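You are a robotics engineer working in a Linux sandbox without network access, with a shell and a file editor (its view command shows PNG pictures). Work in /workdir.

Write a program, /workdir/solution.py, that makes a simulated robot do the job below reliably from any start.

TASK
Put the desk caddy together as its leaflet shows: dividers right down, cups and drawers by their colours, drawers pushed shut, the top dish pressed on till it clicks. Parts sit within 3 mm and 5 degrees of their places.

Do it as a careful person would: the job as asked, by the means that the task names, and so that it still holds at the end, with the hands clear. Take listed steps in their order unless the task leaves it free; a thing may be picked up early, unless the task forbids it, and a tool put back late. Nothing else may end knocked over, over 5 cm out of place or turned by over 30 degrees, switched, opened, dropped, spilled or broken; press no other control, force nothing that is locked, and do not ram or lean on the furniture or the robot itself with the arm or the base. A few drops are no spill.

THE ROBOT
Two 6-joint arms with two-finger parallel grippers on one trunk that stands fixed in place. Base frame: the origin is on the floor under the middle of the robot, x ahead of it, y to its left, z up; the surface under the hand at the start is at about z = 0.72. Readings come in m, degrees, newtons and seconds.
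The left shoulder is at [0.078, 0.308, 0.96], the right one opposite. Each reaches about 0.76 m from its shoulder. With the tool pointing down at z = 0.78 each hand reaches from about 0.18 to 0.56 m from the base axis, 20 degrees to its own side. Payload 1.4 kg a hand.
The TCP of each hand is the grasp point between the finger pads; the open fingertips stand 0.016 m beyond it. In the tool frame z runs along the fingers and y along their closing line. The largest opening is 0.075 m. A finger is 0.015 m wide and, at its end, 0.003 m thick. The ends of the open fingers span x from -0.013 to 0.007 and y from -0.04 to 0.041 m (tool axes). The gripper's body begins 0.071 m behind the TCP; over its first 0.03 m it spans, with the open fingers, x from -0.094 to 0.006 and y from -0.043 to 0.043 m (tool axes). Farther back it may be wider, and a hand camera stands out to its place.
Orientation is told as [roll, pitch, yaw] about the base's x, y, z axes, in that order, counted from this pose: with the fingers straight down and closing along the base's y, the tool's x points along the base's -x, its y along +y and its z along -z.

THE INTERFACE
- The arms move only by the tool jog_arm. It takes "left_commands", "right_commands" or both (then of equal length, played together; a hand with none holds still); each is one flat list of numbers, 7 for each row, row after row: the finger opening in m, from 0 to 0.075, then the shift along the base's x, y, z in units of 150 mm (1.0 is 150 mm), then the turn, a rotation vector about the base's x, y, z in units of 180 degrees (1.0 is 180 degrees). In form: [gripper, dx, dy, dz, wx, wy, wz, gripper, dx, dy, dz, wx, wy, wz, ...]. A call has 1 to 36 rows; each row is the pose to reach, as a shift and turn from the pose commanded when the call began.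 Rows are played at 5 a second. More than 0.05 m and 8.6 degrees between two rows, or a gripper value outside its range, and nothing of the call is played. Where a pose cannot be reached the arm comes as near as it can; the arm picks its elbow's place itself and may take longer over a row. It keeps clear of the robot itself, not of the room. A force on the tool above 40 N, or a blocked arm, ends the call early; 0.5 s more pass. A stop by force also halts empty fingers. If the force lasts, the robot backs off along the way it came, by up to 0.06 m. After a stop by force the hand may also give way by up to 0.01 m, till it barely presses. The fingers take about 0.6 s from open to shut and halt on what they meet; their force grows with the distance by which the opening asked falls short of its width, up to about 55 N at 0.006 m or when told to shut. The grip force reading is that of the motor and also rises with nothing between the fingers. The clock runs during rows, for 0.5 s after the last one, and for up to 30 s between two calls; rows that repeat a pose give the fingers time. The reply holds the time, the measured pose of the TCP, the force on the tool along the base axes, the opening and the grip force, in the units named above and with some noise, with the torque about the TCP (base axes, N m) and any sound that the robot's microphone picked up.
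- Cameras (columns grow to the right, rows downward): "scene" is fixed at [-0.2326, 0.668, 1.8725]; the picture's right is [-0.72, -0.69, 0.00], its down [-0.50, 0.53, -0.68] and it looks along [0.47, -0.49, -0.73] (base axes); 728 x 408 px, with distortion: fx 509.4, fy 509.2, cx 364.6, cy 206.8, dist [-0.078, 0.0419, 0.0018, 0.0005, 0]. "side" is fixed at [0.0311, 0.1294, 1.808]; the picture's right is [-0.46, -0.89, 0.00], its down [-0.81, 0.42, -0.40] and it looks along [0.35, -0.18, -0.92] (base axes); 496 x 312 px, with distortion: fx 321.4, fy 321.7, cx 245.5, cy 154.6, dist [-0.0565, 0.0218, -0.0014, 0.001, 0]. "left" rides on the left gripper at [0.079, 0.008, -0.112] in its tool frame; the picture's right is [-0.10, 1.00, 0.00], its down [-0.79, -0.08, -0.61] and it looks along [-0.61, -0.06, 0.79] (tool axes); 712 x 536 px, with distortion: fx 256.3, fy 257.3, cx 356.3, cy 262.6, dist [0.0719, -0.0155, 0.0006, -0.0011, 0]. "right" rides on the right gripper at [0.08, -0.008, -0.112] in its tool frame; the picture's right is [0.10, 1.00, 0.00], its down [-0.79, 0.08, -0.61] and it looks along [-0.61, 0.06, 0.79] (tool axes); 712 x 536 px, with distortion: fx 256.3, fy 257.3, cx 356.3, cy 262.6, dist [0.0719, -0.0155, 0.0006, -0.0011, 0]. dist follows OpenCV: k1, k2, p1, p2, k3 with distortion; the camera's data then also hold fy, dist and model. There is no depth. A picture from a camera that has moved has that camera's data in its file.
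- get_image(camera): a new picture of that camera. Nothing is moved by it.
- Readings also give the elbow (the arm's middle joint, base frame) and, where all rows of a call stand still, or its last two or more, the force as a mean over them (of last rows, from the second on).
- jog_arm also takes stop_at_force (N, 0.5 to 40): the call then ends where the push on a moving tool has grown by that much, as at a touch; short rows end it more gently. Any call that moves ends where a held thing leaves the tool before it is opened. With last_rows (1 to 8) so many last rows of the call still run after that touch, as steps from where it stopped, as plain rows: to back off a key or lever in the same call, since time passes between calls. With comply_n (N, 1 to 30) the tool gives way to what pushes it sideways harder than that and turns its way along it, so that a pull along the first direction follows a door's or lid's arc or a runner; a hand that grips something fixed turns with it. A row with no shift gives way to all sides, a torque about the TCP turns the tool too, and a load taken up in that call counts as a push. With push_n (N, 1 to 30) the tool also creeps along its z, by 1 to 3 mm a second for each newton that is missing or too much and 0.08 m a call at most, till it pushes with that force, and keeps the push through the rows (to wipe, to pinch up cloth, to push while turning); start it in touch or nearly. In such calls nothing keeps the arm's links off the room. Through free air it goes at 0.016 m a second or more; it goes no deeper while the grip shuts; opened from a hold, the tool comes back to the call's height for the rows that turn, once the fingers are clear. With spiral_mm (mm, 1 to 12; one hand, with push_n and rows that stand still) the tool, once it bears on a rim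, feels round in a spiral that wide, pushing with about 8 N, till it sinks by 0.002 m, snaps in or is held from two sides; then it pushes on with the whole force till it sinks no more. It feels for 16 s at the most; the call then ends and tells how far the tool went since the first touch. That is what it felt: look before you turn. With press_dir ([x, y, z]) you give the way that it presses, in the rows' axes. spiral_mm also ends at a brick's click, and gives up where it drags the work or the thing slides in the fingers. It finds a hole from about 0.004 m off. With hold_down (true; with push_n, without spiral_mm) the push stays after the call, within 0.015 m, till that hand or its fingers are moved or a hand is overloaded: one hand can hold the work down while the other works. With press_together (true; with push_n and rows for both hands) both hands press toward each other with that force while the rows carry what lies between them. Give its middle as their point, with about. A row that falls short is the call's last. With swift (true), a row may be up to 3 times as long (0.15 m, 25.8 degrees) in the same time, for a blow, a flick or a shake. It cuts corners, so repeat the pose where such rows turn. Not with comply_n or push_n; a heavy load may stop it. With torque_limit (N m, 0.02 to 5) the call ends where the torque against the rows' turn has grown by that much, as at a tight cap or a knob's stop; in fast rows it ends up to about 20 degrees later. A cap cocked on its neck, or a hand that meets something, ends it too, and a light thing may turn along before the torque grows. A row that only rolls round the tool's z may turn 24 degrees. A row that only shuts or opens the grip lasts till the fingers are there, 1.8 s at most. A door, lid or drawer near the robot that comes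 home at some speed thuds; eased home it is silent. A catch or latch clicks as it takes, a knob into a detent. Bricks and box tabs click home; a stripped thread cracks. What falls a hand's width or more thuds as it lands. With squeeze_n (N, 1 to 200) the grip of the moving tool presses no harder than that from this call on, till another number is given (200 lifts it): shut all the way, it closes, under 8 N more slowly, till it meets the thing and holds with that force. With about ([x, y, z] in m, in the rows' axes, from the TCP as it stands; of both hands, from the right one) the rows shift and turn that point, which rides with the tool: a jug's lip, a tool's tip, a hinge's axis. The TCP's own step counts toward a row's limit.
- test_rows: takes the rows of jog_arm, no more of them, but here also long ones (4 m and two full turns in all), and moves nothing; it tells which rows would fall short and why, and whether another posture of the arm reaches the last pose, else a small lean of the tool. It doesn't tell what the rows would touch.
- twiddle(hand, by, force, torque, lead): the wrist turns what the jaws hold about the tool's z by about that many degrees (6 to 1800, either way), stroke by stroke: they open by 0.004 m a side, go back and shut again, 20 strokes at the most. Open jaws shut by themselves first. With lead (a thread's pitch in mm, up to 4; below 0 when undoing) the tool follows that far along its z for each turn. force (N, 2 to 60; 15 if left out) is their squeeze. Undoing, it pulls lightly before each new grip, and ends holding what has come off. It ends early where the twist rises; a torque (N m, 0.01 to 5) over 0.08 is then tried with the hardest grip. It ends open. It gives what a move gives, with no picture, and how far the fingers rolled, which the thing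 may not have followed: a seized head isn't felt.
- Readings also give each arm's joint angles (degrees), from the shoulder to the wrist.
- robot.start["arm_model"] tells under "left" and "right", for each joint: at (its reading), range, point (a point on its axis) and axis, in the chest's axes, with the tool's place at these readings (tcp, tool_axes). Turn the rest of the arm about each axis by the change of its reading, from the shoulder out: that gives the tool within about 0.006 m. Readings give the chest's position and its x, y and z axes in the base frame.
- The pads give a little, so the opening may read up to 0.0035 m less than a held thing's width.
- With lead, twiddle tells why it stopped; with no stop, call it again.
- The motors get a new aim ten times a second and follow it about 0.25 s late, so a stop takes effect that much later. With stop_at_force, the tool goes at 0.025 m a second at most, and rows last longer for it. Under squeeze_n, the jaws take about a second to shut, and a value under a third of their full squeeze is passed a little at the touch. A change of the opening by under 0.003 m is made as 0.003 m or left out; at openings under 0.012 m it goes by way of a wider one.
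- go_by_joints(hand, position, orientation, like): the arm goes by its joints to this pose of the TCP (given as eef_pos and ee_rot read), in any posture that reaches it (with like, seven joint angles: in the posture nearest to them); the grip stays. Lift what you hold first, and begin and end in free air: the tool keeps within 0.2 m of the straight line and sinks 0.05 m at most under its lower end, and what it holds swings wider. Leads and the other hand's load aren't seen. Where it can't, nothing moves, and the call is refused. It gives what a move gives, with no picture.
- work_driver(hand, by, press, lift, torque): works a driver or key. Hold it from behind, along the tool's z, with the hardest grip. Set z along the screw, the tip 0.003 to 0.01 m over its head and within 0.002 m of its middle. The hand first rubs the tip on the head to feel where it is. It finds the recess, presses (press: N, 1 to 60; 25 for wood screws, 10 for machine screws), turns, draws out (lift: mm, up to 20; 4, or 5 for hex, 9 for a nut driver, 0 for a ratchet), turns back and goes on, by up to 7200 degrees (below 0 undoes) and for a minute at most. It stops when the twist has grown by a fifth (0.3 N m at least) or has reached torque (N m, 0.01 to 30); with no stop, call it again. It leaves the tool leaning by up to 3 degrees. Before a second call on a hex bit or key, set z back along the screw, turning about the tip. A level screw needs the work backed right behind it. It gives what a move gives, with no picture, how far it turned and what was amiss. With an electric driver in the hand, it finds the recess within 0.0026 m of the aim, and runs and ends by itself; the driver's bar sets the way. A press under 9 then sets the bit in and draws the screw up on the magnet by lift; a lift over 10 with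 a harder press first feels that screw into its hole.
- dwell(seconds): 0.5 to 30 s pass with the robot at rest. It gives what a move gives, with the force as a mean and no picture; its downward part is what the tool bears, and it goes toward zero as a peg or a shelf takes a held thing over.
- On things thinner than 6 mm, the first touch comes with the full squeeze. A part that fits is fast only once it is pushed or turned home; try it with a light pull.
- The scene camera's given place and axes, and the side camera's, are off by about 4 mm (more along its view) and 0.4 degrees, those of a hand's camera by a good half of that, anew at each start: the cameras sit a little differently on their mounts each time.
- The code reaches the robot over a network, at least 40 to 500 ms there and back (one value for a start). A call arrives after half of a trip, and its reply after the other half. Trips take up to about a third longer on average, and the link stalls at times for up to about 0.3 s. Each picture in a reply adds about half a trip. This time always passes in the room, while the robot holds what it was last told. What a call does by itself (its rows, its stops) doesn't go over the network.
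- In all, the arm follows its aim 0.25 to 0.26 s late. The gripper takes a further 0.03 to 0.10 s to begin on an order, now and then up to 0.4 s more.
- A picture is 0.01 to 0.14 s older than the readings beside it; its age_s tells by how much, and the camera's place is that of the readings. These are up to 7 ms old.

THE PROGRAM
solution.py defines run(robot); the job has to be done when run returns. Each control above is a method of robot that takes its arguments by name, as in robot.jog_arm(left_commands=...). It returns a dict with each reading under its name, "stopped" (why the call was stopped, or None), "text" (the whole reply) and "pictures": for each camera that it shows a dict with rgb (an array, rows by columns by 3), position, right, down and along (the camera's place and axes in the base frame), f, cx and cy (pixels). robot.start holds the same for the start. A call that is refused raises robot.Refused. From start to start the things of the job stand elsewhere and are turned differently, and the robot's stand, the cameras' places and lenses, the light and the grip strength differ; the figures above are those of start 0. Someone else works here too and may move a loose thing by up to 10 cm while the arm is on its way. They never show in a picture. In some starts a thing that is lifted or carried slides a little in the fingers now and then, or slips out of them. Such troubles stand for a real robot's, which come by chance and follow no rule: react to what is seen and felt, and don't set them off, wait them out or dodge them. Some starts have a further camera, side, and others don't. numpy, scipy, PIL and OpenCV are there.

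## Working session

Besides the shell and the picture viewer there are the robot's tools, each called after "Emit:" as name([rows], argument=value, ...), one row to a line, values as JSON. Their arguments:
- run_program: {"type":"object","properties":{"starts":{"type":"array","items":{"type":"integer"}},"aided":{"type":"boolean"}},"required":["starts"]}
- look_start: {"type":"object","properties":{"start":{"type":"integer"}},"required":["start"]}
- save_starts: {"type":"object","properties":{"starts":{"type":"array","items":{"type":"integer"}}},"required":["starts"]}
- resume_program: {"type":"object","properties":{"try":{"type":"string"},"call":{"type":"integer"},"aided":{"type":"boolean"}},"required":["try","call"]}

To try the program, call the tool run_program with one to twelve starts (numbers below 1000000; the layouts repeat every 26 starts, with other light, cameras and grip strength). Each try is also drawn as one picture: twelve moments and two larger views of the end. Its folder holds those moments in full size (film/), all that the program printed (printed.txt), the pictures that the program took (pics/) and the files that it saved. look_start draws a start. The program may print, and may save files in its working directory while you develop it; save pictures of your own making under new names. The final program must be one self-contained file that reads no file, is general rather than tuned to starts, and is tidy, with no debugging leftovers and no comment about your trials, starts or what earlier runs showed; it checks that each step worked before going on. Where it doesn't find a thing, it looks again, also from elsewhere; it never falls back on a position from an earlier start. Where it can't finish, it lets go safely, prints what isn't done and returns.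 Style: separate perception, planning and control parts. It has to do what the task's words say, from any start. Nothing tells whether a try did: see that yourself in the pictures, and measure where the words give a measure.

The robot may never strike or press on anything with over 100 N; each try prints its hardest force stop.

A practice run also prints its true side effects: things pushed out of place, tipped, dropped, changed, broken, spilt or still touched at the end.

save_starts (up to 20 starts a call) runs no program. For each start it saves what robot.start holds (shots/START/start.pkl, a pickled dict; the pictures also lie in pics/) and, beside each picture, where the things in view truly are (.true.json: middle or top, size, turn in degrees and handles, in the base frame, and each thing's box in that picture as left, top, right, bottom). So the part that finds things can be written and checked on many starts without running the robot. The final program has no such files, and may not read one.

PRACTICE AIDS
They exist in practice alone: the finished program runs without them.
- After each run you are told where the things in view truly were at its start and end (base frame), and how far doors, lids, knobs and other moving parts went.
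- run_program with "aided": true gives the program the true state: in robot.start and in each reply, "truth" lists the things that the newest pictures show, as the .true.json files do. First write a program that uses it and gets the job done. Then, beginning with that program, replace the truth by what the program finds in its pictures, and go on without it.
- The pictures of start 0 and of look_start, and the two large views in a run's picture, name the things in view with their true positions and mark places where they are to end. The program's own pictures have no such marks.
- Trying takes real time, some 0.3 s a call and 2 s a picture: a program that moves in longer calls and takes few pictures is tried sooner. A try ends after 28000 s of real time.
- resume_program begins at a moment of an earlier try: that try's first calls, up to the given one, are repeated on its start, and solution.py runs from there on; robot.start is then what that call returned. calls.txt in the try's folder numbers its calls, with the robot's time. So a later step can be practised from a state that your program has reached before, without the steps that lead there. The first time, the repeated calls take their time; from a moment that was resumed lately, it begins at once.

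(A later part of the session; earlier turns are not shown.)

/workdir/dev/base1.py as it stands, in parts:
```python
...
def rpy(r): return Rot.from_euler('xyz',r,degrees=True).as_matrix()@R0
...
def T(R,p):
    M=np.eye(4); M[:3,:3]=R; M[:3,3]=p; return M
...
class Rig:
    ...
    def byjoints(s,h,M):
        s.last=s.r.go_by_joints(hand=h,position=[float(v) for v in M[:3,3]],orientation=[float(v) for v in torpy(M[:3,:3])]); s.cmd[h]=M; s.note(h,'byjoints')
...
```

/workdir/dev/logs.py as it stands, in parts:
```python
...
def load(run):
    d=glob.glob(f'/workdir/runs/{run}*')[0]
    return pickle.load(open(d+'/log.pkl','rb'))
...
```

Emit:
run_program(starts=[0,1,6,7,9,11,22,23], aided=true)

```text
start 0: the program ran to its end; ended at 50 s after 37 calls; force stops 0; side effects: none; picture: runs/010_start0/film.png
truly, at the start (base frame, m): caddy body middle [0.562, -0.061, 0.77], turned -96.0 degrees; low long divider middle [0.542, -0.314, 0.751], turned -91.0 degrees; tall long divider middle [0.592, -0.315, 0.759], turned -91.0 degrees; sloped cross divider middle [0.451, -0.278, 0.762], turned -91.0 degrees; sloped cross divider middle [0.45, -0.348, 0.762], turned -91.0 degrees; blue pen cup middle [0.341, -0.266, 0.773], turned -91.0 degrees; pink clip cup middle [0.339, -0.356, 0.761], turned -91.0 degrees; red caddy drawer middle [0.364, 0.278, 0.737], turned -93.0 degrees; yellow caddy drawer middle [0.36, 0.192, 0.737], turned -93.0 degrees; green caddy drawer middle [0.519, 0.27, 0.737], turned -93.0 degrees; caddy top dish middle [0.518, 0.184, 0.735], turned -93.0 degrees; caddy dividers tray middle [0.462, -0.313, 0.729], turned -91.0 degrees; caddy drawers tray middle [0.438, 0.231, 0.725], turned -93.0 degrees; packet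 of large gloves middle [0.611, 0.442, 0.723], its own corners [[0.498, 0.349, 0.721], [0.613, 0.355, 0.72], [0.613, 0.53, 0.72], [0.499, 0.534, 0.726]], 75% lying open
truly, at the end (base frame, m): caddy body middle [0.562, -0.061, 0.77], turned -96.0 degrees; low long divider middle [0.542, -0.314, 0.751], turned -91.0 degrees; tall long divider middle [0.592, -0.315, 0.759], turned -91.0 degrees; sloped cross divider middle [0.451, -0.278, 0.762], turned -91.0 degrees; sloped cross divider middle [0.45, -0.348, 0.762], turned -91.0 degrees; blue pen cup middle [0.341, -0.266, 0.773], turned -91.0 degrees; pink clip cup middle [0.339, -0.356, 0.761], turned -91.0 degrees; red caddy drawer middle [0.364, 0.278, 0.737], turned -93.0 degrees; yellow caddy drawer middle [0.36, 0.192, 0.737], turned -93.0 degrees; green caddy drawer middle [0.519, 0.27, 0.737], turned -93.0 degrees; caddy top dish middle [0.518, 0.184, 0.735], turned -93.0 degrees; caddy dividers tray middle [0.462, -0.313, 0.729], turned -91.0 degrees; caddy drawers tray middle [0.438, 0.231, 0.725], turned -93.0 degrees; loose stack of plastic gloves middle [0.584, -0.548, 0.723], its own corners [[0.527, -0.481, 0.722], [0.524, -0.614, 0.723], [0.664, -0.604, 0.723], [0.644, -0.473, 0.722]], 100% lying open; packet of large gloves middle [0.611, 0.442, 0.723], its own corners [[0.498, 0.349, 0.721], [0.613, 0.355, 0.72], [0.613, 0.53, 0.72], [0.499, 0.534, 0.726]], 75% lying open
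truly, parts that move: upper organiser drawer slides from 0 (shut) to 145 (open) mm: 0 at the start, 0 to 0 on the way, 0 at the end; lower organiser drawer slides from 0 (shut) to 145 (open) mm: 0 at the start, 0 to 0 on the way, 0 at the end
byjoints left [0.32 0.33 1.  ] -> [0.3199, 0.3312, 0.9957] [0.1, -4.5, -0.1] [1.7, 0.5, -0.4] 0.075 0.0 None t 1.0 []
byjoints right [ 0.32 -0.33  1.  ] -> [0.3209, -0.3301, 0.9993] [-0.2, -4.7, 0.0] [1.0, 0.1, 0.4] 0.075 0.1 None t 1.9 []
byjoints right [ 0.35 -0.35  0.95] -> [0.3512, -0.351, 0.95] [-0.4, -9.8, 0.1] [2.5, 0.1, 0.7] 0.075 0.1 None t 49.9 []

start 1: the program ran to its end; ended at 53 s after 37 calls; force stops 0; side effects: none; picture: runs/010_start1/film.png
truly, at the start (base frame, m): caddy body middle [0.514, -0.027, 0.77], turned -94.0 degrees; low long divider middle [0.573, -0.285, 0.751], turned -77.0 degrees; tall long divider middle [0.622, -0.274, 0.759], turned -77.0 degrees; sloped cross divider middle [0.475, -0.272, 0.762], turned -77.0 degrees; sloped cross divider middle [0.491, -0.34, 0.762], turned -77.0 degrees; blue pen cup middle [0.366, -0.286, 0.773], turned -77.0 degrees; pink clip cup middle [0.386, -0.374, 0.761], turned -77.0 degrees; red caddy drawer middle [0.384, 0.287, 0.737], turned -90.0 degrees; yellow caddy drawer middle [0.384, 0.201, 0.737], turned -90.0 degrees; green caddy drawer middle [0.539, 0.287, 0.737], turned -90.0 degrees; caddy top dish middle [0.542, 0.201, 0.735], turned -90.0 degrees; caddy drawers tray middle [0.46, 0.244, 0.725], turned -90.0 degrees; caddy dividers tray middle [0.495, -0.303, 0.729], turned -77.0 degrees; loose stack of plastic gloves middle [0.584, -0.548, 0.723], its own corners [[0.527, -0.481, 0.722], [0.524, -0.614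, 0.723], [0.664, -0.604, 0.723], [0.644, -0.473, 0.722]], 100% lying open
truly, at the end (base frame, m): caddy body middle [0.514, -0.027, 0.77], turned -94.0 degrees; low long divider middle [0.573, -0.285, 0.751], turned -77.0 degrees; tall long divider middle [0.622, -0.274, 0.759], turned -77.0 degrees; sloped cross divider middle [0.475, -0.272, 0.762], turned -77.0 degrees; sloped cross divider middle [0.491, -0.34, 0.762], turned -77.0 degrees; blue pen cup middle [0.366, -0.286, 0.773], turned -77.0 degrees; pink clip cup middle [0.386, -0.374, 0.761], turned -77.0 degrees; red caddy drawer middle [0.384, 0.287, 0.737], turned -90.0 degrees; yellow caddy drawer middle [0.384, 0.201, 0.737], turned -90.0 degrees; green caddy drawer middle [0.539, 0.287, 0.737], turned -90.0 degrees; caddy top dish middle [0.542, 0.201, 0.735], turned -90.0 degrees; caddy dividers tray middle [0.495, -0.303, 0.729], turned -77.0 degrees; caddy drawers tray middle [0.46, 0.244, 0.725], turned -90.0 degrees; loose stack of plastic gloves middle [0.584, -0.548, 0.723], its own corners [[0.527, -0.481, 0.722], [0.524, -0.614, 0.723], [0.664, -0.604, 0.723], [0.644, -0.473, 0.722]], 100% lying open; packet of large gloves middle [0.611, 0.442, 0.723], its own corners [[0.498, 0.349, 0.721], [0.613, 0.355, 0.72], [0.613, 0.53, 0.72], [0.499, 0.534, 0.726]], 75% lying open
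truly, parts that move: upper organiser drawer slides from 0 (shut) to 145 (open) mm: 0 at the start, 0 to 0 on the way, 0 at the end; lower organiser drawer slides from 0 (shut) to 145 (open) mm: 0 at the start, 0 to 0 on the way, 0 at the end
byjoints left [0.32 0.33 1.  ] -> [0.3221, 0.3306, 0.9985] [0.4, -5.0, 0.0] [1.5, 0.2, 1.8] 0.0749 0.0 None t 1.3 []
byjoints right [ 0.32 -0.33  1.  ] -> [0.3206, -0.3312, 0.9954] [0.0, -4.4, 0.2] [1.1, 1.0, -0.3] 0.0749 0.0 None t 2.5 []
byjoints right [ 0.35 -0.35  0.95] -> [0.3521, -0.3497, 0.9488] [-0.2, -9.5, -0.2] [1.5, -0.4, 0.7] 0.0749 0.0 None t 52.5 []

start 6: the program ran to its end; ended at 56 s after 37 calls; force stops 0; side effects: none; picture: runs/010_start6/film.png
truly, at the start (base frame, m): caddy body middle [0.463, -0.095, 0.77], turned -124.0 degrees; low long divider middle [0.564, -0.363, 0.751], turned -87.0 degrees; tall long divider middle [0.614, -0.361, 0.759], turned -87.0 degrees; sloped cross divider middle [0.471, -0.333, 0.762], turned -87.0 degrees; sloped cross divider middle [0.474, -0.403, 0.762], turned -87.0 degrees; blue pen cup middle [0.36, -0.328, 0.773], turned -87.0 degrees; pink clip cup middle [0.365, -0.418, 0.761], turned -87.0 degrees; red caddy drawer middle [0.406, 0.218, 0.737], turned -85.0 degrees; yellow caddy drawer middle [0.413, 0.132, 0.737], turned -85.0 degrees; green caddy drawer middle [0.56, 0.231, 0.737], turned -85.0 degrees; caddy top dish middle [0.571, 0.146, 0.735], turned -85.0 degrees; caddy dividers tray middle [0.484, -0.367, 0.729], turned -87.0 degrees; caddy drawers tray middle [0.485, 0.182, 0.725], turned -85.0 degrees; packet of large gloves middle [0.611, 0.392, 0.723], its own corners [[0.497, 0.3, 0.721], [0.613, 0.305, 0.72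], [0.613, 0.48, 0.72], [0.499, 0.484, 0.726]], 75% lying open
truly, at the end (base frame, m): caddy body middle [0.463, -0.095, 0.77], turned -124.0 degrees; low long divider middle [0.564, -0.363, 0.751], turned -87.0 degrees; tall long divider middle [0.614, -0.361, 0.759], turned -87.0 degrees; sloped cross divider middle [0.471, -0.333, 0.762], turned -87.0 degrees; sloped cross divider middle [0.474, -0.403, 0.762], turned -87.0 degrees; blue pen cup middle [0.36, -0.328, 0.773], turned -87.0 degrees; pink clip cup middle [0.365, -0.418, 0.761], turned -87.0 degrees; red caddy drawer middle [0.406, 0.218, 0.737], turned -85.0 degrees; yellow caddy drawer middle [0.413, 0.132, 0.737], turned -85.0 degrees; green caddy drawer middle [0.56, 0.231, 0.737], turned -85.0 degrees; caddy top dish middle [0.571, 0.146, 0.735], turned -85.0 degrees; caddy dividers tray middle [0.484, -0.367, 0.729], turned -87.0 degrees; caddy drawers tray middle [0.485, 0.182, 0.725], turned -85.0 degrees; packet of large gloves middle [0.611, 0.392, 0.723], its own corners [[0.497, 0.3, 0.721], [0.613, 0.305, 0.72], [0.613, 0.48, 0.72], [0.499, 0.484, 0.726]], 75% lying open; loose stack of plastic gloves middle [0.584, -0.598, 0.723], its own corners [[0.527, -0.531, 0.722], [0.525, -0.663, 0.723], [0.664, -0.654, 0.723], [0.644, -0.523, 0.722]], 100% lying open
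truly, parts that move: upper organiser drawer slides from 0 (shut) to 145 (open) mm: 0 at the start, 0 to 0 on the way, 0 at the end; lower organiser drawer slides from 0 (shut) to 145 (open) mm: 0 at the start, 0 to 0 on the way, 0 at the end
byjoints left [0.32 0.33 1.  ] -> [0.3201, 0.331, 0.9956] [0.1, -4.6, -0.1] [0.3, -0.1, -0.6] 0.075 0.0 None t 1.0 []
byjoints right [ 0.32 -0.33  1.  ] -> [0.3214, -0.33, 0.9994] [-0.3, -4.9, -0.3] [2.1, 0.6, 0.2] 0.075 0.1 None t 2.1 []
byjoints right [ 0.35 -0.35  0.95] -> [0.3511, -0.3512, 0.9498] [-0.4, -9.9, -0.5] [1.2, 0.1, 0.7] 0.075 0.1 None t 55.9 []

start 7: the program ran to its end; ended at 56 s after 46 calls; force stops 0; side effects: none; picture: runs/010_start7/film.png
truly, at the start (base frame, m): caddy body middle [0.51, 0.021, 0.77], turned -93.0 degrees; low long divider middle [0.599, -0.241, 0.751], turned -81.0 degrees; tall long divider middle [0.648, -0.233, 0.759], turned -81.0 degrees; sloped cross divider middle [0.502, -0.221, 0.762], turned -81.0 degrees; sloped cross divider middle [0.513, -0.29, 0.762], turned -81.0 degrees; blue pen cup middle [0.392, -0.229, 0.773], turned -81.0 degrees; pink clip cup middle [0.406, -0.318, 0.761], turned -81.0 degrees; red caddy drawer middle [0.455, 0.323, 0.737], turned -95.0 degrees; yellow caddy drawer middle [0.448, 0.238, 0.737], turned -95.0 degrees; green caddy drawer middle [0.609, 0.31, 0.737], turned -95.0 degrees; caddy top dish middle [0.605, 0.224, 0.735], turned -95.0 degrees; caddy drawers tray middle [0.527, 0.274, 0.725], turned -95.0 degrees; caddy dividers tray middle [0.52, -0.254, 0.729], turned -81.0 degrees
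truly, at the end (base frame, m): caddy body middle [0.51, 0.021, 0.77], turned -93.0 degrees; low long divider middle [0.599, -0.241, 0.751], turned -81.0 degrees; tall long divider middle [0.648, -0.233, 0.759], turned -81.0 degrees; sloped cross divider middle [0.502, -0.221, 0.762], turned -81.0 degrees; sloped cross divider middle [0.513, -0.29, 0.762], turned -81.0 degrees; blue pen cup middle [0.392, -0.229, 0.773], turned -81.0 degrees; pink clip cup middle [0.406, -0.318, 0.761], turned -81.0 degrees; red caddy drawer middle [0.455, 0.323, 0.737], turned -95.0 degrees; yellow caddy drawer middle [0.448, 0.238, 0.737], turned -95.0 degrees; green caddy drawer middle [0.609, 0.31, 0.737], turned -95.0 degrees; caddy top dish middle [0.605, 0.224, 0.735], turned -95.0 degrees; caddy dividers tray middle [0.52, -0.254, 0.729], turned -81.0 degrees; caddy drawers tray middle [0.527, 0.274, 0.725], turned -95.0 degrees; loose stack of plastic gloves middle [0.634, -0.498, 0.723], its own corners [[0.577, -0.431, 0.722], [0.574, -0.564, 0.723], [0.714, -0.554, 0.723], [0.694, -0.423, 0.722]], 100% lying open
truly, parts that move: upper organiser drawer slides from 0 (shut) to 145 (open) mm: 0 at the start, 0 to 0 on the way, 0 at the end; lower organiser drawer slides from 0 (shut) to 145 (open) mm: 0 at the start, 0 to 0 on the way, 0 at the end
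byjoints left [0.32 0.33 1.  ] -> [0.3195, 0.3313, 0.9971] [0.1, -4.6, -0.1] [-1.1, -0.2, -0.9] 0.075 0.0 None t 1.1 []
byjoints right [ 0.32 -0.33  1.  ] -> [0.3189, -0.3305, 0.9956] [0.2, -3.9, 0.2] [-0.2, -0.1, -0.7] 0.075 0.1 None t 2.4 []
byjoints right [ 0.35 -0.35  0.95] -> [0.3518, -0.3503, 0.949] [-0.2, -9.6, -0.2] [3.5, 0.2, 0.7] 0.075 0.1 None t 54.7 []
0.3 0.8 25 True every row is in reach
0.27 0.8 30 True left hand would fall short: row 2 (row 2: the arm would meet the robot's body; short by 0.02 m and 0.0 degrees; no clear posture reaches the last pose
0.27 0.74 30 True left hand would fall short: row 2 (row 2: the arm would meet the robot's body; short by 0.077 m and 0.0 degrees; no clear posture reaches the last pos
0.25 0.8 30 True left hand would fall short: row 2 (row 2: the arm would meet the robot's body; short by 0.022 m and 0.0 degrees; no clear posture reaches the last pos
0.27 0.82 40 True left hand would fall short: row 2 (row 2: the arm would meet the robot's body; short by 0.027 m and 0.0 degrees; no clear posture reaches the last pos
0.27 0.74 45 True left hand would fall short: row 2 (row 2: the arm would meet the robot's body; short by 0.109 m and 0.0 degrees; no clear posture reaches the last pos
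0.23 0.8 25 True left hand would fall short: row 2 (row 2: the arm would meet the robot's body; short by 0.005 m and 0.0 degrees; no clear posture reaches the last pos
0.3 0.75 45 True left hand would fall short: row 2 (row 2: the arm would meet the robot's body; short by 0.063 m and 0.0 degrees; no clear posture reaches the last pos
0.33 0.75 60 True every row is in reach

start 9: the program ran to its end; ended at 54 s after 37 calls; force stops 0; side effects: none; picture: runs/010_start9/film.png
truly, at the start (base frame, m): caddy body middle [0.567, -0.035, 0.77], turned -94.0 degrees; low long divider middle [0.543, -0.334, 0.751], turned -98.0 degrees; tall long divider middle [0.593, -0.341, 0.759], turned -98.0 degrees; sloped cross divider middle [0.457, -0.287, 0.762], turned -98.0 degrees; sloped cross divider middle [0.447, -0.357, 0.762], turned -98.0 degrees; blue pen cup middle [0.349, -0.263, 0.773], turned -98.0 degrees; pink clip cup middle [0.337, -0.352, 0.761], turned -98.0 degrees; red caddy drawer middle [0.442, 0.259, 0.737], turned -87.0 degrees; yellow caddy drawer middle [0.447, 0.173, 0.737], turned -87.0 degrees; green caddy drawer middle [0.596, 0.268, 0.737], turned -87.0 degrees; caddy top dish middle [0.604, 0.182, 0.735], turned -87.0 degrees; caddy dividers tray middle [0.464, -0.324, 0.729], turned -98.0 degrees; caddy drawers tray middle [0.52, 0.221, 0.725], turned -87.0 degrees; packet of large gloves middle [0.611, 0.442, 0.723], its own corners [[0.498, 0.349, 0.721], [0.613, 0.355, 0.72], [0.613, 0.53, 0.72], [0.499, 0.534, 0.726]], 75% lying open
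truly, at the end (base frame, m): caddy body middle [0.567, -0.035, 0.77], turned -94.0 degrees; low long divider middle [0.543, -0.334, 0.751], turned -98.0 degrees; tall long divider middle [0.593, -0.341, 0.759], turned -98.0 degrees; sloped cross divider middle [0.457, -0.287, 0.762], turned -98.0 degrees; sloped cross divider middle [0.447, -0.357, 0.762], turned -98.0 degrees; blue pen cup middle [0.349, -0.263, 0.773], turned -98.0 degrees; pink clip cup middle [0.337, -0.352, 0.761], turned -98.0 degrees; red caddy drawer middle [0.442, 0.259, 0.737], turned -87.0 degrees; yellow caddy drawer middle [0.447, 0.173, 0.737], turned -87.0 degrees; green caddy drawer middle [0.596, 0.268, 0.737], turned -87.0 degrees; caddy top dish middle [0.604, 0.182, 0.735], turned -87.0 degrees; caddy dividers tray middle [0.464, -0.324, 0.729], turned -98.0 degrees; caddy drawers tray middle [0.52, 0.221, 0.725], turned -87.0 degrees; loose stack of plastic gloves middle [0.584, -0.548, 0.723], its own corners [[0.527, -0.481, 0.722], [0.524, -0.614, 0.723], [0.664, -0.604, 0.723], [0.644, -0.473, 0.722]], 100% lying open; packet of large gloves middle [0.611, 0.442, 0.723], its own corners [[0.498, 0.349, 0.721], [0.613, 0.355, 0.72], [0.613, 0.53, 0.72], [0.499, 0.534, 0.726]], 75% lying open
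truly, parts that move: upper organiser drawer slides from 0 (shut) to 145 (open) mm: 0 at the start, 0 to 0 on the way, 0 at the end; lower organiser drawer slides from 0 (shut) to 145 (open) mm: 0 at the start, 0 to 0 on the way, 0 at the end
byjoints left [0.32 0.33 1.  ] -> [0.3188, 0.3302, 0.9961] [-0.1, -4.1, 0.0] [1.0, 0.0, -0.8] 0.0751 0.0 None t 1.0 []
byjoints right [ 0.32 -0.33  1.  ] -> [0.3213, -0.3304, 0.9994] [-0.2, -4.8, -0.3] [0.9, 0.1, -0.3] 0.0751 0.1 None t 2.1 []
byjoints right [ 0.35 -0.35  0.95] -> [0.3514, -0.3511, 0.9486] [-0.1, -9.7, -0.4] [3.4, 0.0, 1.1] 0.0751 0.1 None t 54.4 []

start 11: the program ran to its end; ended at 53 s after 37 calls; force stops 0; side effects: none; picture: runs/010_start11/film.png
truly, at the start (base frame, m): caddy body middle [0.564, -0.042, 0.77], turned -62.0 degrees; low long divider middle [0.577, -0.34, 0.751], turned -102.0 degrees; tall long divider middle [0.626, -0.35, 0.759], turned -102.0 degrees; sloped cross divider middle [0.495, -0.287, 0.762], turned -102.0 degrees; sloped cross divider middle [0.48, -0.356, 0.762], turned -102.0 degrees; blue pen cup middle [0.389, -0.255, 0.773], turned -102.0 degrees; pink clip cup middle [0.37, -0.343, 0.761], turned -102.0 degrees; red caddy drawer middle [0.359, 0.284, 0.737], turned -91.0 degrees; yellow caddy drawer middle [0.357, 0.198, 0.737], turned -91.0 degrees; green caddy drawer middle [0.514, 0.281, 0.737], turned -91.0 degrees; caddy top dish middle [0.515, 0.195, 0.735], turned -91.0 degrees; caddy drawers tray middle [0.434, 0.239, 0.725], turned -91.0 degrees; caddy dividers tray middle [0.499, -0.324, 0.729], turned -102.0 degrees
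truly, at the end (base frame, m): caddy body middle [0.564, -0.042, 0.77], turned -62.0 degrees; low long divider middle [0.577, -0.34, 0.751], turned -102.0 degrees; tall long divider middle [0.626, -0.35, 0.759], turned -102.0 degrees; sloped cross divider middle [0.495, -0.287, 0.762], turned -102.0 degrees; sloped cross divider middle [0.48, -0.356, 0.762], turned -102.0 degrees; blue pen cup middle [0.389, -0.255, 0.773], turned -102.0 degrees; pink clip cup middle [0.37, -0.343, 0.761], turned -102.0 degrees; red caddy drawer middle [0.359, 0.284, 0.737], turned -91.0 degrees; yellow caddy drawer middle [0.357, 0.198, 0.737], turned -91.0 degrees; green caddy drawer middle [0.514, 0.281, 0.737], turned -91.0 degrees; caddy top dish middle [0.515, 0.195, 0.735], turned -91.0 degrees; caddy dividers tray middle [0.499, -0.324, 0.729], turned -102.0 degrees; caddy drawers tray middle [0.434, 0.239, 0.725], turned -91.0 degrees; loose stack of plastic gloves middle [0.584, -0.548, 0.723], its own corners [[0.527, -0.481, 0.722], [0.524, -0.614, 0.723], [0.664, -0.604, 0.723], [0.644, -0.473, 0.722]], 100% lying open; packet of large gloves middle [0.611, 0.442, 0.723], its own corners [[0.498, 0.349, 0.721], [0.613, 0.355, 0.72], [0.613, 0.53, 0.72], [0.499, 0.534, 0.726]], 75% lying open
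truly, parts that move: upper organiser drawer slides from 0 (shut) to 145 (open) mm: 0 at the start, 0 to 0 on the way, 0 at the end; lower organiser drawer slides from 0 (shut) to 145 (open) mm: 0 at the start, 0 to 0 on the way, 0 at the end
byjoints left [0.32 0.33 1.  ] -> [0.3238, 0.3307, 0.9988] [0.4, -5.1, 0.0] [2.6, 0.1, 0.2] 0.075 0.0 None t 1.3 []
byjoints right [ 0.32 -0.33  1.  ] -> [0.322, -0.3306, 0.999] [-0.1, -4.7, 0.3] [0.9, -0.7, 0.5] 0.075 0.0 None t 2.5 []
byjoints right [ 0.35 -0.35  0.95] -> [0.3516, -0.3509, 0.9478] [-0.1, -9.2, -0.5] [0.9, -0.3, 1.1] 0.075 0.1 None t 52.7 []

start 22: the program ran to its end; ended at 52 s after 37 calls; force stops 0; side effects: none; picture: runs/010_start22/film.png
truly, at the start (base frame, m): caddy body middle [0.521, -0.014, 0.77], turned -108.0 degrees; low long divider middle [0.546, -0.285, 0.751], turned -81.0 degrees; tall long divider middle [0.595, -0.277, 0.759], turned -81.0 degrees; sloped cross divider middle [0.449, -0.265, 0.762], turned -81.0 degrees; sloped cross divider middle [0.46, -0.334, 0.762], turned -81.0 degrees; blue pen cup middle [0.339, -0.272, 0.773], turned -81.0 degrees; pink clip cup middle [0.353, -0.361, 0.761], turned -81.0 degrees; red caddy drawer middle [0.364, 0.284, 0.737], turned -92.0 degrees; yellow caddy drawer middle [0.361, 0.198, 0.737], turned -92.0 degrees; green caddy drawer middle [0.519, 0.28, 0.737], turned -92.0 degrees; caddy top dish middle [0.519, 0.194, 0.735], turned -92.0 degrees; caddy drawers tray middle [0.438, 0.239, 0.725], turned -92.0 degrees; caddy dividers tray middle [0.467, -0.297, 0.729], turned -81.0 degrees; loose stack of plastic gloves middle [0.584, -0.548, 0.723], its own corners [[0.527, -0.481, 0.722], [0.524, -0.614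, 0.723], [0.664, -0.604, 0.723], [0.644, -0.473, 0.722]], 100% lying open
truly, at the end (base frame, m): caddy body middle [0.521, -0.014, 0.77], turned -108.0 degrees; low long divider middle [0.546, -0.285, 0.751], turned -81.0 degrees; tall long divider middle [0.595, -0.277, 0.759], turned -81.0 degrees; sloped cross divider middle [0.449, -0.265, 0.762], turned -81.0 degrees; sloped cross divider middle [0.46, -0.334, 0.762], turned -81.0 degrees; blue pen cup middle [0.339, -0.272, 0.773], turned -81.0 degrees; pink clip cup middle [0.353, -0.361, 0.761], turned -81.0 degrees; red caddy drawer middle [0.364, 0.284, 0.737], turned -92.0 degrees; yellow caddy drawer middle [0.361, 0.198, 0.737], turned -92.0 degrees; green caddy drawer middle [0.519, 0.28, 0.737], turned -92.0 degrees; caddy top dish middle [0.519, 0.194, 0.735], turned -92.0 degrees; caddy dividers tray middle [0.467, -0.297, 0.729], turned -81.0 degrees; caddy drawers tray middle [0.438, 0.239, 0.725], turned -92.0 degrees; loose stack of plastic gloves middle [0.584, -0.548, 0.723], its own corners [[0.527, -0.481, 0.722], [0.524, -0.614, 0.723], [0.664, -0.604, 0.723], [0.644, -0.473, 0.722]], 100% lying open; packet of large gloves middle [0.611, 0.442, 0.723], its own corners [[0.498, 0.349, 0.721], [0.613, 0.355, 0.72], [0.613, 0.53, 0.72], [0.499, 0.534, 0.726]], 75% lying open
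truly, parts that move: upper organiser drawer slides from 0 (shut) to 145 (open) mm: 0 at the start, 0 to 0 on the way, 0 at the end; lower organiser drawer slides from 0 (shut) to 145 (open) mm: 0 at the start, 0 to 0 on the way, 0 at the end
byjoints left [0.32 0.33 1.  ] -> [0.324, 0.3307, 0.9993] [0.3, -5.4, 0.0] [0.0, 0.1, -0.2] 0.0749 0.1 None t 1.2 []
byjoints right [ 0.32 -0.33  1.  ] -> [0.3205, -0.3315, 0.9947] [-0.1, -4.1, 0.2] [0.3, -0.6, -0.9] 0.0749 0.1 None t 2.4 []
byjoints right [ 0.35 -0.35  0.95] -> [0.3517, -0.3504, 0.9501] [-0.4, -9.7, -0.1] [2.1, -0.5, 1.2] 0.0749 0.0 None t 51.8 []

start 23: the program ran to its end; ended at 57 s after 37 calls; force stops 0; side effects: none; picture: runs/010_start23/film.png
truly, at the start (base frame, m): caddy body middle [0.557, -0.021, 0.77], turned -114.0 degrees; low long divider middle [0.593, -0.292, 0.751], turned -86.0 degrees; tall long divider middle [0.642, -0.288, 0.759], turned -86.0 degrees; sloped cross divider middle [0.498, -0.264, 0.762], turned -86.0 degrees; sloped cross divider middle [0.503, -0.333, 0.762], turned -86.0 degrees; blue pen cup middle [0.388, -0.262, 0.773], turned -86.0 degrees; pink clip cup middle [0.394, -0.351, 0.761], turned -86.0 degrees; red caddy drawer middle [0.394, 0.284, 0.737], turned -91.0 degrees; yellow caddy drawer middle [0.392, 0.198, 0.737], turned -91.0 degrees; green caddy drawer middle [0.549, 0.282, 0.737], turned -91.0 degrees; caddy top dish middle [0.55, 0.196, 0.735], turned -91.0 degrees; caddy drawers tray middle [0.469, 0.24, 0.725], turned -91.0 degrees; packet of large gloves middle [0.611, 0.442, 0.723], its own corners [[0.498, 0.349, 0.721], [0.613, 0.355, 0.72], [0.613, 0.53, 0.72], [0.499, 0.534, 0.726]], 75% lying open; caddy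 dividers tray middle [0.513, -0.298, 0.729], turned -86.0 degrees
truly, at the end (base frame, m): caddy body middle [0.557, -0.021, 0.77], turned -114.0 degrees; low long divider middle [0.593, -0.292, 0.751], turned -86.0 degrees; tall long divider middle [0.642, -0.288, 0.759], turned -86.0 degrees; sloped cross divider middle [0.498, -0.264, 0.762], turned -86.0 degrees; sloped cross divider middle [0.503, -0.333, 0.762], turned -86.0 degrees; blue pen cup middle [0.388, -0.262, 0.773], turned -86.0 degrees; pink clip cup middle [0.394, -0.351, 0.761], turned -86.0 degrees; red caddy drawer middle [0.394, 0.284, 0.737], turned -91.0 degrees; yellow caddy drawer middle [0.392, 0.198, 0.737], turned -91.0 degrees; green caddy drawer middle [0.549, 0.282, 0.737], turned -91.0 degrees; caddy top dish middle [0.55, 0.196, 0.735], turned -91.0 degrees; caddy dividers tray middle [0.513, -0.298, 0.729], turned -86.0 degrees; caddy drawers tray middle [0.469, 0.24, 0.725], turned -91.0 degrees; loose stack of plastic gloves middle [0.584, -0.548, 0.723], its own corners [[0.527, -0.481, 0.722], [0.524, -0.614, 0.723], [0.664, -0.604, 0.723], [0.644, -0.473, 0.722]], 100% lying open; packet of large gloves middle [0.611, 0.442, 0.723], its own corners [[0.498, 0.349, 0.721], [0.613, 0.355, 0.72], [0.613, 0.53, 0.72], [0.499, 0.534, 0.726]], 75% lying open
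truly, parts that move: upper organiser drawer slides from 0 (shut) to 145 (open) mm: 0 at the start, 0 to 0 on the way, 0 at the end; lower organiser drawer slides from 0 (shut) to 145 (open) mm: 0 at the start, 0 to 0 on the way, 0 at the end
byjoints left [0.32 0.33 1.  ] -> [0.3195, 0.3314, 0.9958] [0.0, -4.3, -0.2] [-0.2, -0.1, -0.7] 0.075 0.1 None t 1.1 []
byjoints right [ 0.32 -0.33  1.  ] -> [0.3221, -0.3314, 0.999] [0.0, -4.9, 0.3] [1.0, -1.2, -0.2] 0.075 0.2 None t 2.4 []
byjoints right [ 0.35 -0.35  0.95] -> [0.3519, -0.3503, 0.9487] [-0.3, -9.6, -0.3] [1.9, -1.1, 1.0] 0.075 0.1 None t 57.0 []
```

```bash
cd /workdir; cat dev/base1.py > solution.py; cat >> solution.py <<'EOF'

def P(x,y,z,tilt,yaw,roll=0): return T(rpy([roll,-tilt,yaw]),[x,y,z])
def run(robot):
    g=Rig(robot)
    g.byjoints('right',P(.35,-.35,.95,10,0)); g.byjoints('left',P(.42,.10,.90,25,0))
    def ok(M):
        C=g.cmd['left']; rows=[]
        A=M.copy(); A[0,3]=.46
        for m in (A,M): rows+=[.055,*((m[:3,3]-C[:3,3])/.15),*(Rot.from_matrix(m[:3,:3]@C[:3,:3].T).as_rotvec()/np.pi)]
        return 'every row' in robot.test_rows(left_commands=[float(v) for v in rows])['text']
    for y,yaw in((.0,0),(.05,0),(.10,0),(.16,0),(.22,0),(.05,-12)):
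        out=[]
        for z,tilt in((.745,20),(.745,30),(.745,45),(.80,30),(.80,45),(.90,35)):
            a,b=.22,.42
            for _ in range(5):
                m=(a+b)/2
                if ok(P(m,y,z,tilt,yaw)): b=m
                else: a=m
            out.append(f'z{z} t{tilt}: {b:.3f}')
        print(y,yaw,' | '.join(out))
EOF
```

```text
(no output)
```

Emit:
run_program(starts=[7], aided=true)

```text
start 7: the program ran to its end; ended at 35 s after 182 calls; force stops 0; side effects: none; picture: runs/011_start7/film.png
truly, at the start (base frame, m): caddy body middle [0.51, 0.021, 0.77], turned -93.0 degrees; low long divider middle [0.599, -0.241, 0.751], turned -81.0 degrees; tall long divider middle [0.648, -0.233, 0.759], turned -81.0 degrees; sloped cross divider middle [0.502, -0.221, 0.762], turned -81.0 degrees; sloped cross divider middle [0.513, -0.29, 0.762], turned -81.0 degrees; blue pen cup middle [0.392, -0.229, 0.773], turned -81.0 degrees; pink clip cup middle [0.406, -0.318, 0.761], turned -81.0 degrees; red caddy drawer middle [0.455, 0.323, 0.737], turned -95.0 degrees; yellow caddy drawer middle [0.448, 0.238, 0.737], turned -95.0 degrees; green caddy drawer middle [0.609, 0.31, 0.737], turned -95.0 degrees; caddy top dish middle [0.605, 0.224, 0.735], turned -95.0 degrees; caddy drawers tray middle [0.527, 0.274, 0.725], turned -95.0 degrees; caddy dividers tray middle [0.52, -0.254, 0.729], turned -81.0 degrees
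truly, at the end (base frame, m): caddy body middle [0.51, 0.021, 0.77], turned -93.0 degrees; low long divider middle [0.599, -0.241, 0.751], turned -81.0 degrees; tall long divider middle [0.648, -0.233, 0.759], turned -81.0 degrees; sloped cross divider middle [0.502, -0.221, 0.762], turned -81.0 degrees; sloped cross divider middle [0.513, -0.29, 0.762], turned -81.0 degrees; blue pen cup middle [0.392, -0.229, 0.773], turned -81.0 degrees; pink clip cup middle [0.406, -0.318, 0.761], turned -81.0 degrees; red caddy drawer middle [0.455, 0.323, 0.737], turned -95.0 degrees; yellow caddy drawer middle [0.448, 0.238, 0.737], turned -95.0 degrees; green caddy drawer middle [0.609, 0.31, 0.737], turned -95.0 degrees; caddy top dish middle [0.605, 0.224, 0.735], turned -95.0 degrees; caddy drawers tray middle [0.527, 0.274, 0.725], turned -95.0 degrees; caddy dividers tray middle [0.52, -0.254, 0.729], turned -81.0 degrees; loose stack of plastic gloves middle [0.634, -0.498, 0.723], its own corners [[0.577, -0.431, 0.722], [0.574, -0.564, 0.723], [0.714, -0.554, 0.723], [0.694, -0.423, 0.722]], 100% lying open
byjoints right [ 0.35 -0.35  0.95] -> [0.3518, -0.3514, 0.953] [-0.4, -10.7, 0.1] [0.2, -0.4, 0.6] 0.075 0.0 None t 1.2 []
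byjoints left [0.42 0.1  0.9 ] -> [0.418, 0.1005, 0.9017] [-0.1, -24.9, -0.1] [-1.4, 1.0, 0.6] 0.075 0.1 None t 2.8 []
0.0 0 z0.745 t20: 0.301 | z0.745 t30: 0.314 | z0.745 t45: 0.295 | z0.8 t30: 0.314 | z0.8 t45: 0.326 | z0.9 t35: 0.226
0.05 0 z0.745 t20: 0.301 | z0.745 t30: 0.314 | z0.745 t45: 0.295 | z0.8 t30: 0.314 | z0.8 t45: 0.326 | z0.9 t35: 0.226
0.1 0 z0.745 t20: 0.301 | z0.745 t30: 0.314 | z0.745 t45: 0.295 | z0.8 t30: 0.314 | z0.8 t45: 0.326 | z0.9 t35: 0.226
0.16 0 z0.745 t20: 0.301 | z0.745 t30: 0.314 | z0.745 t45: 0.295 | z0.8 t30: 0.314 | z0.8 t45: 0.326 | z0.9 t35: 0.226
0.22 0 z0.745 t20: 0.301 | z0.745 t30: 0.314 | z0.745 t45: 0.295 | z0.8 t30: 0.314 | z0.8 t45: 0.320 | z0.9 t35: 0.239
0.05 -12 z0.745 t20: 0.301 | z0.745 t30: 0.314 | z0.745 t45: 0.289 | z0.8 t30: 0.314 | z0.8 t45: 0.320 | z0.9 t35: 0.226
```

```bash
mkdir -p /workdir/src; cd /workdir/src
cat > 1_geometry.py <<'EOF'
"""Assembles the desk caddy: dividers, cups, drawers and top dish, in the leaflet's order.

Lengths are millimetres. A pose is a 4 x 4 matrix. The file has five parts:
geometry, the product, perception, arm control, and the planning of the job.
"""
import itertools
from dataclasses import dataclass

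import cv2
import numpy as np
from numpy.linalg import inv, norm
from scipy.optimize import least_squares
from scipy.spatial import ConvexHull
from scipy.spatial.transform import Rotation

# ======================================================================== geometry

DESK = 720.0
FINGERS_DOWN = np.diag([-1.0, 1.0, -1.0, 1.0])


def frame(rotation, position):
    pose = np.eye(4)
    pose[:3, :3], pose[:3, 3] = rotation, position
    return pose


def at(x=0.0, y=0.0, z=0.0, roll=0.0, pitch=0.0, yaw=0.0):
    """A pose from a shift and turns (degrees) about x, then y, then z."""
    return frame(Rotation.from_euler('xyz', [roll, pitch, yaw], degrees=True).as_matrix(), [x, y, z])


def about(point, **turns):
    """A turn about a point."""
    return at(*point, **turns) @ at(*-np.asarray(point, float))


def twist(vector):
    return frame(Rotation.from_rotvec(vector[3:]).as_matrix(), vector[:3])


def untwist(pose):
    return np.r_[pose[:3, 3], Rotation.from_matrix(pose[:3, :3]).as_rotvec()]


def apply(pose, points):
    return np.asarray(points, float) @ pose[:3, :3].T + pose[:3, 3]


def unit(vectors):
    return vectors / (norm(vectors, axis=-1, keepdims=True) + 1e-12)


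def yaw_of(pose):
    return np.degrees(np.arctan2(pose[1, 0], pose[0, 0]))


def apart(a, b):
    """The distance and the angle (degrees) between two poses."""
    step = untwist(inv(a) @ b)
    return norm(step[:3]), np.degrees(norm(step[3:]))


def line(a, b, step=5.0, turn=2.0):
    """Poses along the straight way from a to b, without a."""
    distance, angle = apart(a, b)
    count = int(max(1, np.ceil(distance / step), np.ceil(angle / turn)))
    whole = untwist(inv(a) @ b)
    return [a @ twist(whole * (i + 1) / count) for i in range(count)]


def tool_pose(x, y, z, heading=0.0, tilt=0.0, lean=0.0):
    """Fingers down at a point. They tilt toward the heading, and lean toward its left."""
    return at(x, y, z, yaw=heading) @ at(roll=lean) @ at(pitch=-tilt) @ FINGERS_DOWN


def prism(outline, axis, low, high):
    """The corners of a convex outline drawn out along an axis."""
    flat = np.array(outline, float)
    return np.vstack([np.insert(flat, axis, low, axis=1), np.insert(flat, axis, high, axis=1)])


def box(x0, x1, y0, y1, z0, z1):
    return prism([(x0, y0), (x1, y0), (x1, y1), (x0, y1)], 2, z0, z1)


class Shape:
    """A union of convex solids, with points sampled along its creases."""
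    SPACING = 1.5

    def __init__(self, solids, creases=True):
        planes = [np.unique(ConvexHull(s).equations.round(6), axis=0) for s in solids]
        most = max(map(len, planes))
        self.planes = np.array([np.vstack([p] + [p[:1]] * (most - len(p))) for p in planes], np.float32)
        self.corners = np.vstack(solids)
        self.low, self.high = self.corners.min(0), self.corners.max(0)
        self.middle = (self.low + self.high) / 2
        if creases:
            self._sample_creases(solids)

    def _sample_creases(self, prisms):
        points, ways, ranks = [], [], []
        for corners in prisms:
            n = len(corners) // 2
            for i in range(n):
                j = (i + 1) % n
                for a, b in (corners[[i, j]], corners[[i + n, j + n]], corners[[i, i + n]]):
                    count = int(norm(b - a) / self.SPACING)
                    points += [a + (b - a) * (k + 0.5) / count for k in range(count)]
                    ways += [unit(b - a)] * count
                    ranks += [k - count // 2 for k in range(count)]
        points, ways = np.array(points), np.array(ways)
        u = unit(np.cross(ways, [0.31, 0.52, 0.79]))
        v = np.cross(ways, u)
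        filled = np.mean([self.contains(points + 0.1 * (np.cos(a) * u + np.sin(a) * v))
                          for a in np.linspace(0.05, 0.05 + 2 * np.pi, 24, endpoint=False)], axis=0)
        keep = np.zeros(len(points), bool)
        keep[np.unique(np.c_[points, ways ** 2].round(1), axis=0, return_index=True)[1]] = True
        keep &= filled < 0.43
        self.points, self.ways, self.ranks = points[keep], ways[keep], np.array(ranks)[keep]

    def contains(self, points):
        heights = np.tensordot(points, self.planes[..., :3], (1, 2)) + self.planes[..., 3]
        return (heights <= 0).all(2).any(1)

    def cast(self, origin, rays):
        """How far each ray goes before it meets the shape, and the normal there."""
        depth, normal = np.full(len(rays), np.inf), np.zeros((len(rays), 3))
        a, b = (self.low - origin) / (rays + 1e-12), (self.high - origin) / (rays + 1e-12)
        near = np.flatnonzero(np.minimum(a, b).max(1) <= np.maximum(a, b).min(1))
        if len(near):
            slope = np.tensordot(rays[near].astype(np.float32), self.planes[..., :3], (1, 2)) + np.float32(1e-9)
            reach = -(self.planes[..., :3] @ origin + self.planes[..., 3]).astype(np.float32) / slope
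            entries = np.where(slope < 0, reach, -np.inf)
            entry, leave = entries.max(2), np.where(slope > 0, reach, np.inf).min(2)
            entry[(entry > leave) | (entry < 0)] = np.inf
            rows, solid = np.arange(len(near)), entry.argmin(1)
            depth[near] = entry[rows, solid]
            normal[near] = self.planes[solid, entries[rows, solid].argmax(1), :3]
        return depth, normal


class Thing:
    """A rigid thing. Its pose is kept relative to what carries it: a tray, the body or a hand."""

    def __init__(self, name, shape, colour, parent=None, local=None):
        self.name, self.shape, self.colour = name, shape, np.array(colour, float)
        self.parent, self.local = parent, np.eye(4) if local is None else local

    @property
    def pose(self):
        return self.local if self.parent is None else self.parent.pose @ self.local

    def put(self, pose, parent):
        self.parent, self.local = parent, pose if parent is None else inv(parent.pose) @ pose

    def moves_with(self, other):
        return other is self or other is self.parent or (
            isinstance(self.parent, Thing) and self.parent.moves_with(other))

EOF
cat > 2_product.py <<'EOF'

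# ======================================================================== the product
# Each thing has its origin in the middle of its underside, x to the right and y to the rear.

DESK_COLOUR = (1.0, 1.0, 1.0)
COLOURS = {'cream': (2.7, 2.6, 2.25), 'teal': (0.55, 1.1, 1.15), 'steel': (1.55, 1.75, 1.85),
           'grey': (1.7, 1.75, 1.8), 'blue': (0.65, 1.15, 1.95), 'pink': (1.9, 1.1, 1.35),
           'red': (1.75, 0.55, 0.5), 'yellow': (2.0, 1.6, 0.45), 'green': (0.75, 1.5, 0.85),
           'black': (0.8, 0.8, 0.8)}
FLOOR = 4.0
TOWER_X, BAY_X = -90.0, 28.5


def body_solids():
    solids = [box(-120, 120, -60, 60, 0, 4), box(-120, -117, -60, 60, 4, 100), box(-63, -60, -60, 60, 4, 100),
              box(-117, -63, 57, 60, 4, 100), box(-117, -63, -60, -57, 94, 100),
              box(-60, 117, -60, -57, 4, 42), box(-60, 117, 57, 60, 4, 78),
              prism([(-60, 4), (60, 4), (60, 78), (-60, 42)], 0, 117, 120)]
    solids += [box(-117, -63, -60, 57, z, z + 3) for z in (31, 61, 91)]
    for (y, height), x, side in itertools.product(((-19, 44), (19, 60)), (-60, 113), (-1, 1)):
        solids.append(box(x, x + 4, y + 1.9 * side, y + 5 * side, 4, height))
    return solids


def long_divider_solids(height, slot_floor):
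    solids = [box(-88, 88, -1.5, 1.5, 0, slot_floor),
              prism([(-27.5, slot_floor), (27.5, slot_floor), (27.5, height - 2), (25.5, height),
                     (-25.5, height), (-27.5, height - 2)], 1, -1.5, 1.5)]
    for s in (-1, 1):
        solids.append(prism([(88 * s, slot_floor), (31.5 * s, slot_floor), (31.5 * s, height - 2),
                             (33.5 * s, height), (88 * s, height)], 1, -1.5, 1.5))
    return solids


def cross_divider_solids():
    ys, feet = (-56.5, -21, -17, 17, 21, 56.5), (0, 27, 0, 27, 0)
    tops = [59 + y * 34 / 113 for y in ys]
    return [prism([(ys[i], z), (ys[i + 1], z), (ys[i + 1], tops[i + 1]), (ys[i], tops[i])], 0, -1.5, 1.5)
            for i, z in enumerate(feet)]


def tub_solids(width, depth, height, wall, floor, corner=0.0):
    """An open box whose corners may be cut off."""
    def ring(a, b, c):
        if not corner:
            return [(-a, -b), (a, -b), (a, b), (-a, b)]
        return [(c - a, -b), (a - c, -b), (a, c - b), (a, b - c), (a - c, b), (c - a, b), (-a, b - c), (-a, c - b)]
    outer = ring(width / 2, depth / 2, corner)
    inner = ring(width / 2 - wall, depth / 2 - wall, max(corner - 0.6 * wall, 0.3))
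    return [prism(outer, 2, 0, floor)] + [prism([outer[i - 1], outer[i], inner[i], inner[i - 1]], 2, floor, height)
                                          for i in range(len(outer))]


def holder_solids():
    solids = []
    for side in (-1, 1):
        solids += [box(-15, 15, y + 2 * side, y + 6.7 * side, 4, 18) for y in (80, 130)]
        solids += [box(x + 2 * side, x + 6.7 * side, -27, 3, 4, 18) for x in (-35, 35)]
    return solids


def finger_corners(side):
    """A finger and a small margin, in tool axes, with its pad at y = 0."""
    sections = ((17.5, -5, 5), (0, -20, 9), (-20, -40, 16), (-40, -63, 25), (-62, -88, 30))
    return np.array([(x, y * side, z) for z, far, thick in sections for x in (far, 9) for y in (-1, thick)], float)


class Kit:
    """The caddy's parts, where they are packed, and where the leaflet puts them."""

    def __init__(self):
        tray = tub_solids(200, 330, 10.7, 2.5, FLOOR, 5)
        self.body = Thing('body', Shape(body_solids()), COLOURS['cream'])
        self.dividers_tray = Thing('dividers tray', Shape(tray + holder_solids()), COLOURS['teal'])
        self.drawers_tray = Thing('drawers tray', Shape(tray), COLOURS['teal'])
        cross = Shape(cross_divider_solids())
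        drawer = Shape(tub_solids(53, 114, 26, 3, 3) + [box(-9, 9, -71, -57, 8, 18)])
        right, left = self.dividers_tray, self.drawers_tray
        leaflet = (
            ('low long divider', Shape(long_divider_solids(54, 26)), 'steel', right, (0, 80), (BAY_X, -19, FLOOR)),
            ('tall long divider', Shape(long_divider_solids(70, 26)), 'steel', right, (0, 130), (BAY_X, 19, FLOOR)),
            ('left cross divider', cross, 'steel', right, (-35, -12), (BAY_X - 29.5, 0, FLOOR)),
            ('right cross divider', cross, 'steel', right, (35, -12), (BAY_X + 29.5, 0, FLOOR)),
            ('blue cup', Shape(tub_solids(54, 34, 98, 2, 3, 2)), 'blue', right, (-45, -122), (BAY_X, 38.7, FLOOR)),
            ('pink cup', Shape(tub_solids(54, 34, 74, 2, 3, 2)), 'pink', right, (45, -122), (BAY_X, -38.7, FLOOR)),
            ('red drawer', drawer, 'red', left, (-43, -69.5), (TOWER_X, -0.5, 4)),
            ('yellow drawer', drawer, 'yellow', left, (43, -69.5), (TOWER_X, -0.5, 34)),
            ('green drawer', drawer, 'green', left, (-43, 85.5), (TOWER_X, -0.5, 64)),
            ('top dish', Shape(tub_solids(53, 113, 22, 2, 2, 2.5)), 'grey', left, (43, 82), (TOWER_X, 0, 94)))
        self.parts = [Thing(name, shape, COLOURS[colour], tray, at(*packed, FLOOR))
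                      for name, shape, colour, tray, packed, _ in leaflet]
        self.seats = {row[0]: at(*row[-1]) for row in leaflet}

EOF
cd /workdir/dev; python3 - <<'EOF'
import pickle
for f in('tray005','drw005','body005'):
    par,c=pickle.load(open(f+'.pkl','rb')); print({k:round(float(v),1) for k,v in par.items()})
EOF
```

```text
{'sz1': 26.0, 'sz2': 34.3, 'sx': 29.5, 'sw': 1.8, 'ch': 2.1, 'h0': 41.8, 'h1': 75.9, 'za': 26.6, 'zb': 37.4, 'sy': 19.0, 'sw2': 1.9, 'ct': 1.4, 'cf': 3.0, 'ta': 99.7, 'tb': 165.1, 'tH': 10.7, 'tt': 2.5, 'hl': 15.1, 'ht': 6.7, 'hh': 17.4, 'hg': 2.1, 'x1': 0.0, 'y1': 80.0, 'x2': 0.0, 'y2': 129.9, 'x3': -35.1, 'y3': -12.0, 'x4': 35.0, 'y4': -12.0, 'x5': -45.4, 'y5': -122.6, 'x6': 44.8, 'y6': -122.5, 'a1': 0.0, 'a2': -0.0, 'a3': -0.0, 'a4': -0.0, 'a5': 0.2, 'a6': -0.1, 'L': 88.0, 'L2': 56.4, 'ca': 26.3, 'cb': 16.5, 'dt': 1.6}
{'a': 26.4, 'y0': -51.3, 'H': 26.0, 't': 3.0, 'fl': 3.6, 'tf': 3.0, 'ka': 8.7, 'kz0': 7.9, 'kz1': 18.2, 'ky': -65.6, 'yr': 62.0, 'da': 26.7, 'db': 57.2, 'dH': 21.6, 'dt': 1.8, 'df': -0.4, 'dc': 1.7, 'x1': -43.0, 'y1': -76.5, 'x2': 54.3, 'y2': -48.7, 'x3': -42.9, 'y3': 78.7, 'x4': 43.4, 'y4': 82.1, 'a1': 0.0, 'a2': 1.3, 'a3': 0.0, 'a4': -0.1, 'ta': 100.0, 'tb': 165.0, 'tH': 10.6, 'tt': 2.4}
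{'t': 3.2, 'tf': 2.9, 'fl': 4.2, 'xt': -59.6, 'xi': -62.6, 'hf': 41.7, 'hr': 78.3, 's1': 31.1, 's1t': 34.4, 's2': 61.3, 's2t': 64.4, 'r0': 91.4, 'r1': 93.9, 'ya': -19.1, 'yb': 18.9, 'gap': 1.7, 'rw': 5.0, 'rd': 3.9, 'ha': 44.2, 'hb': 60.3}
```

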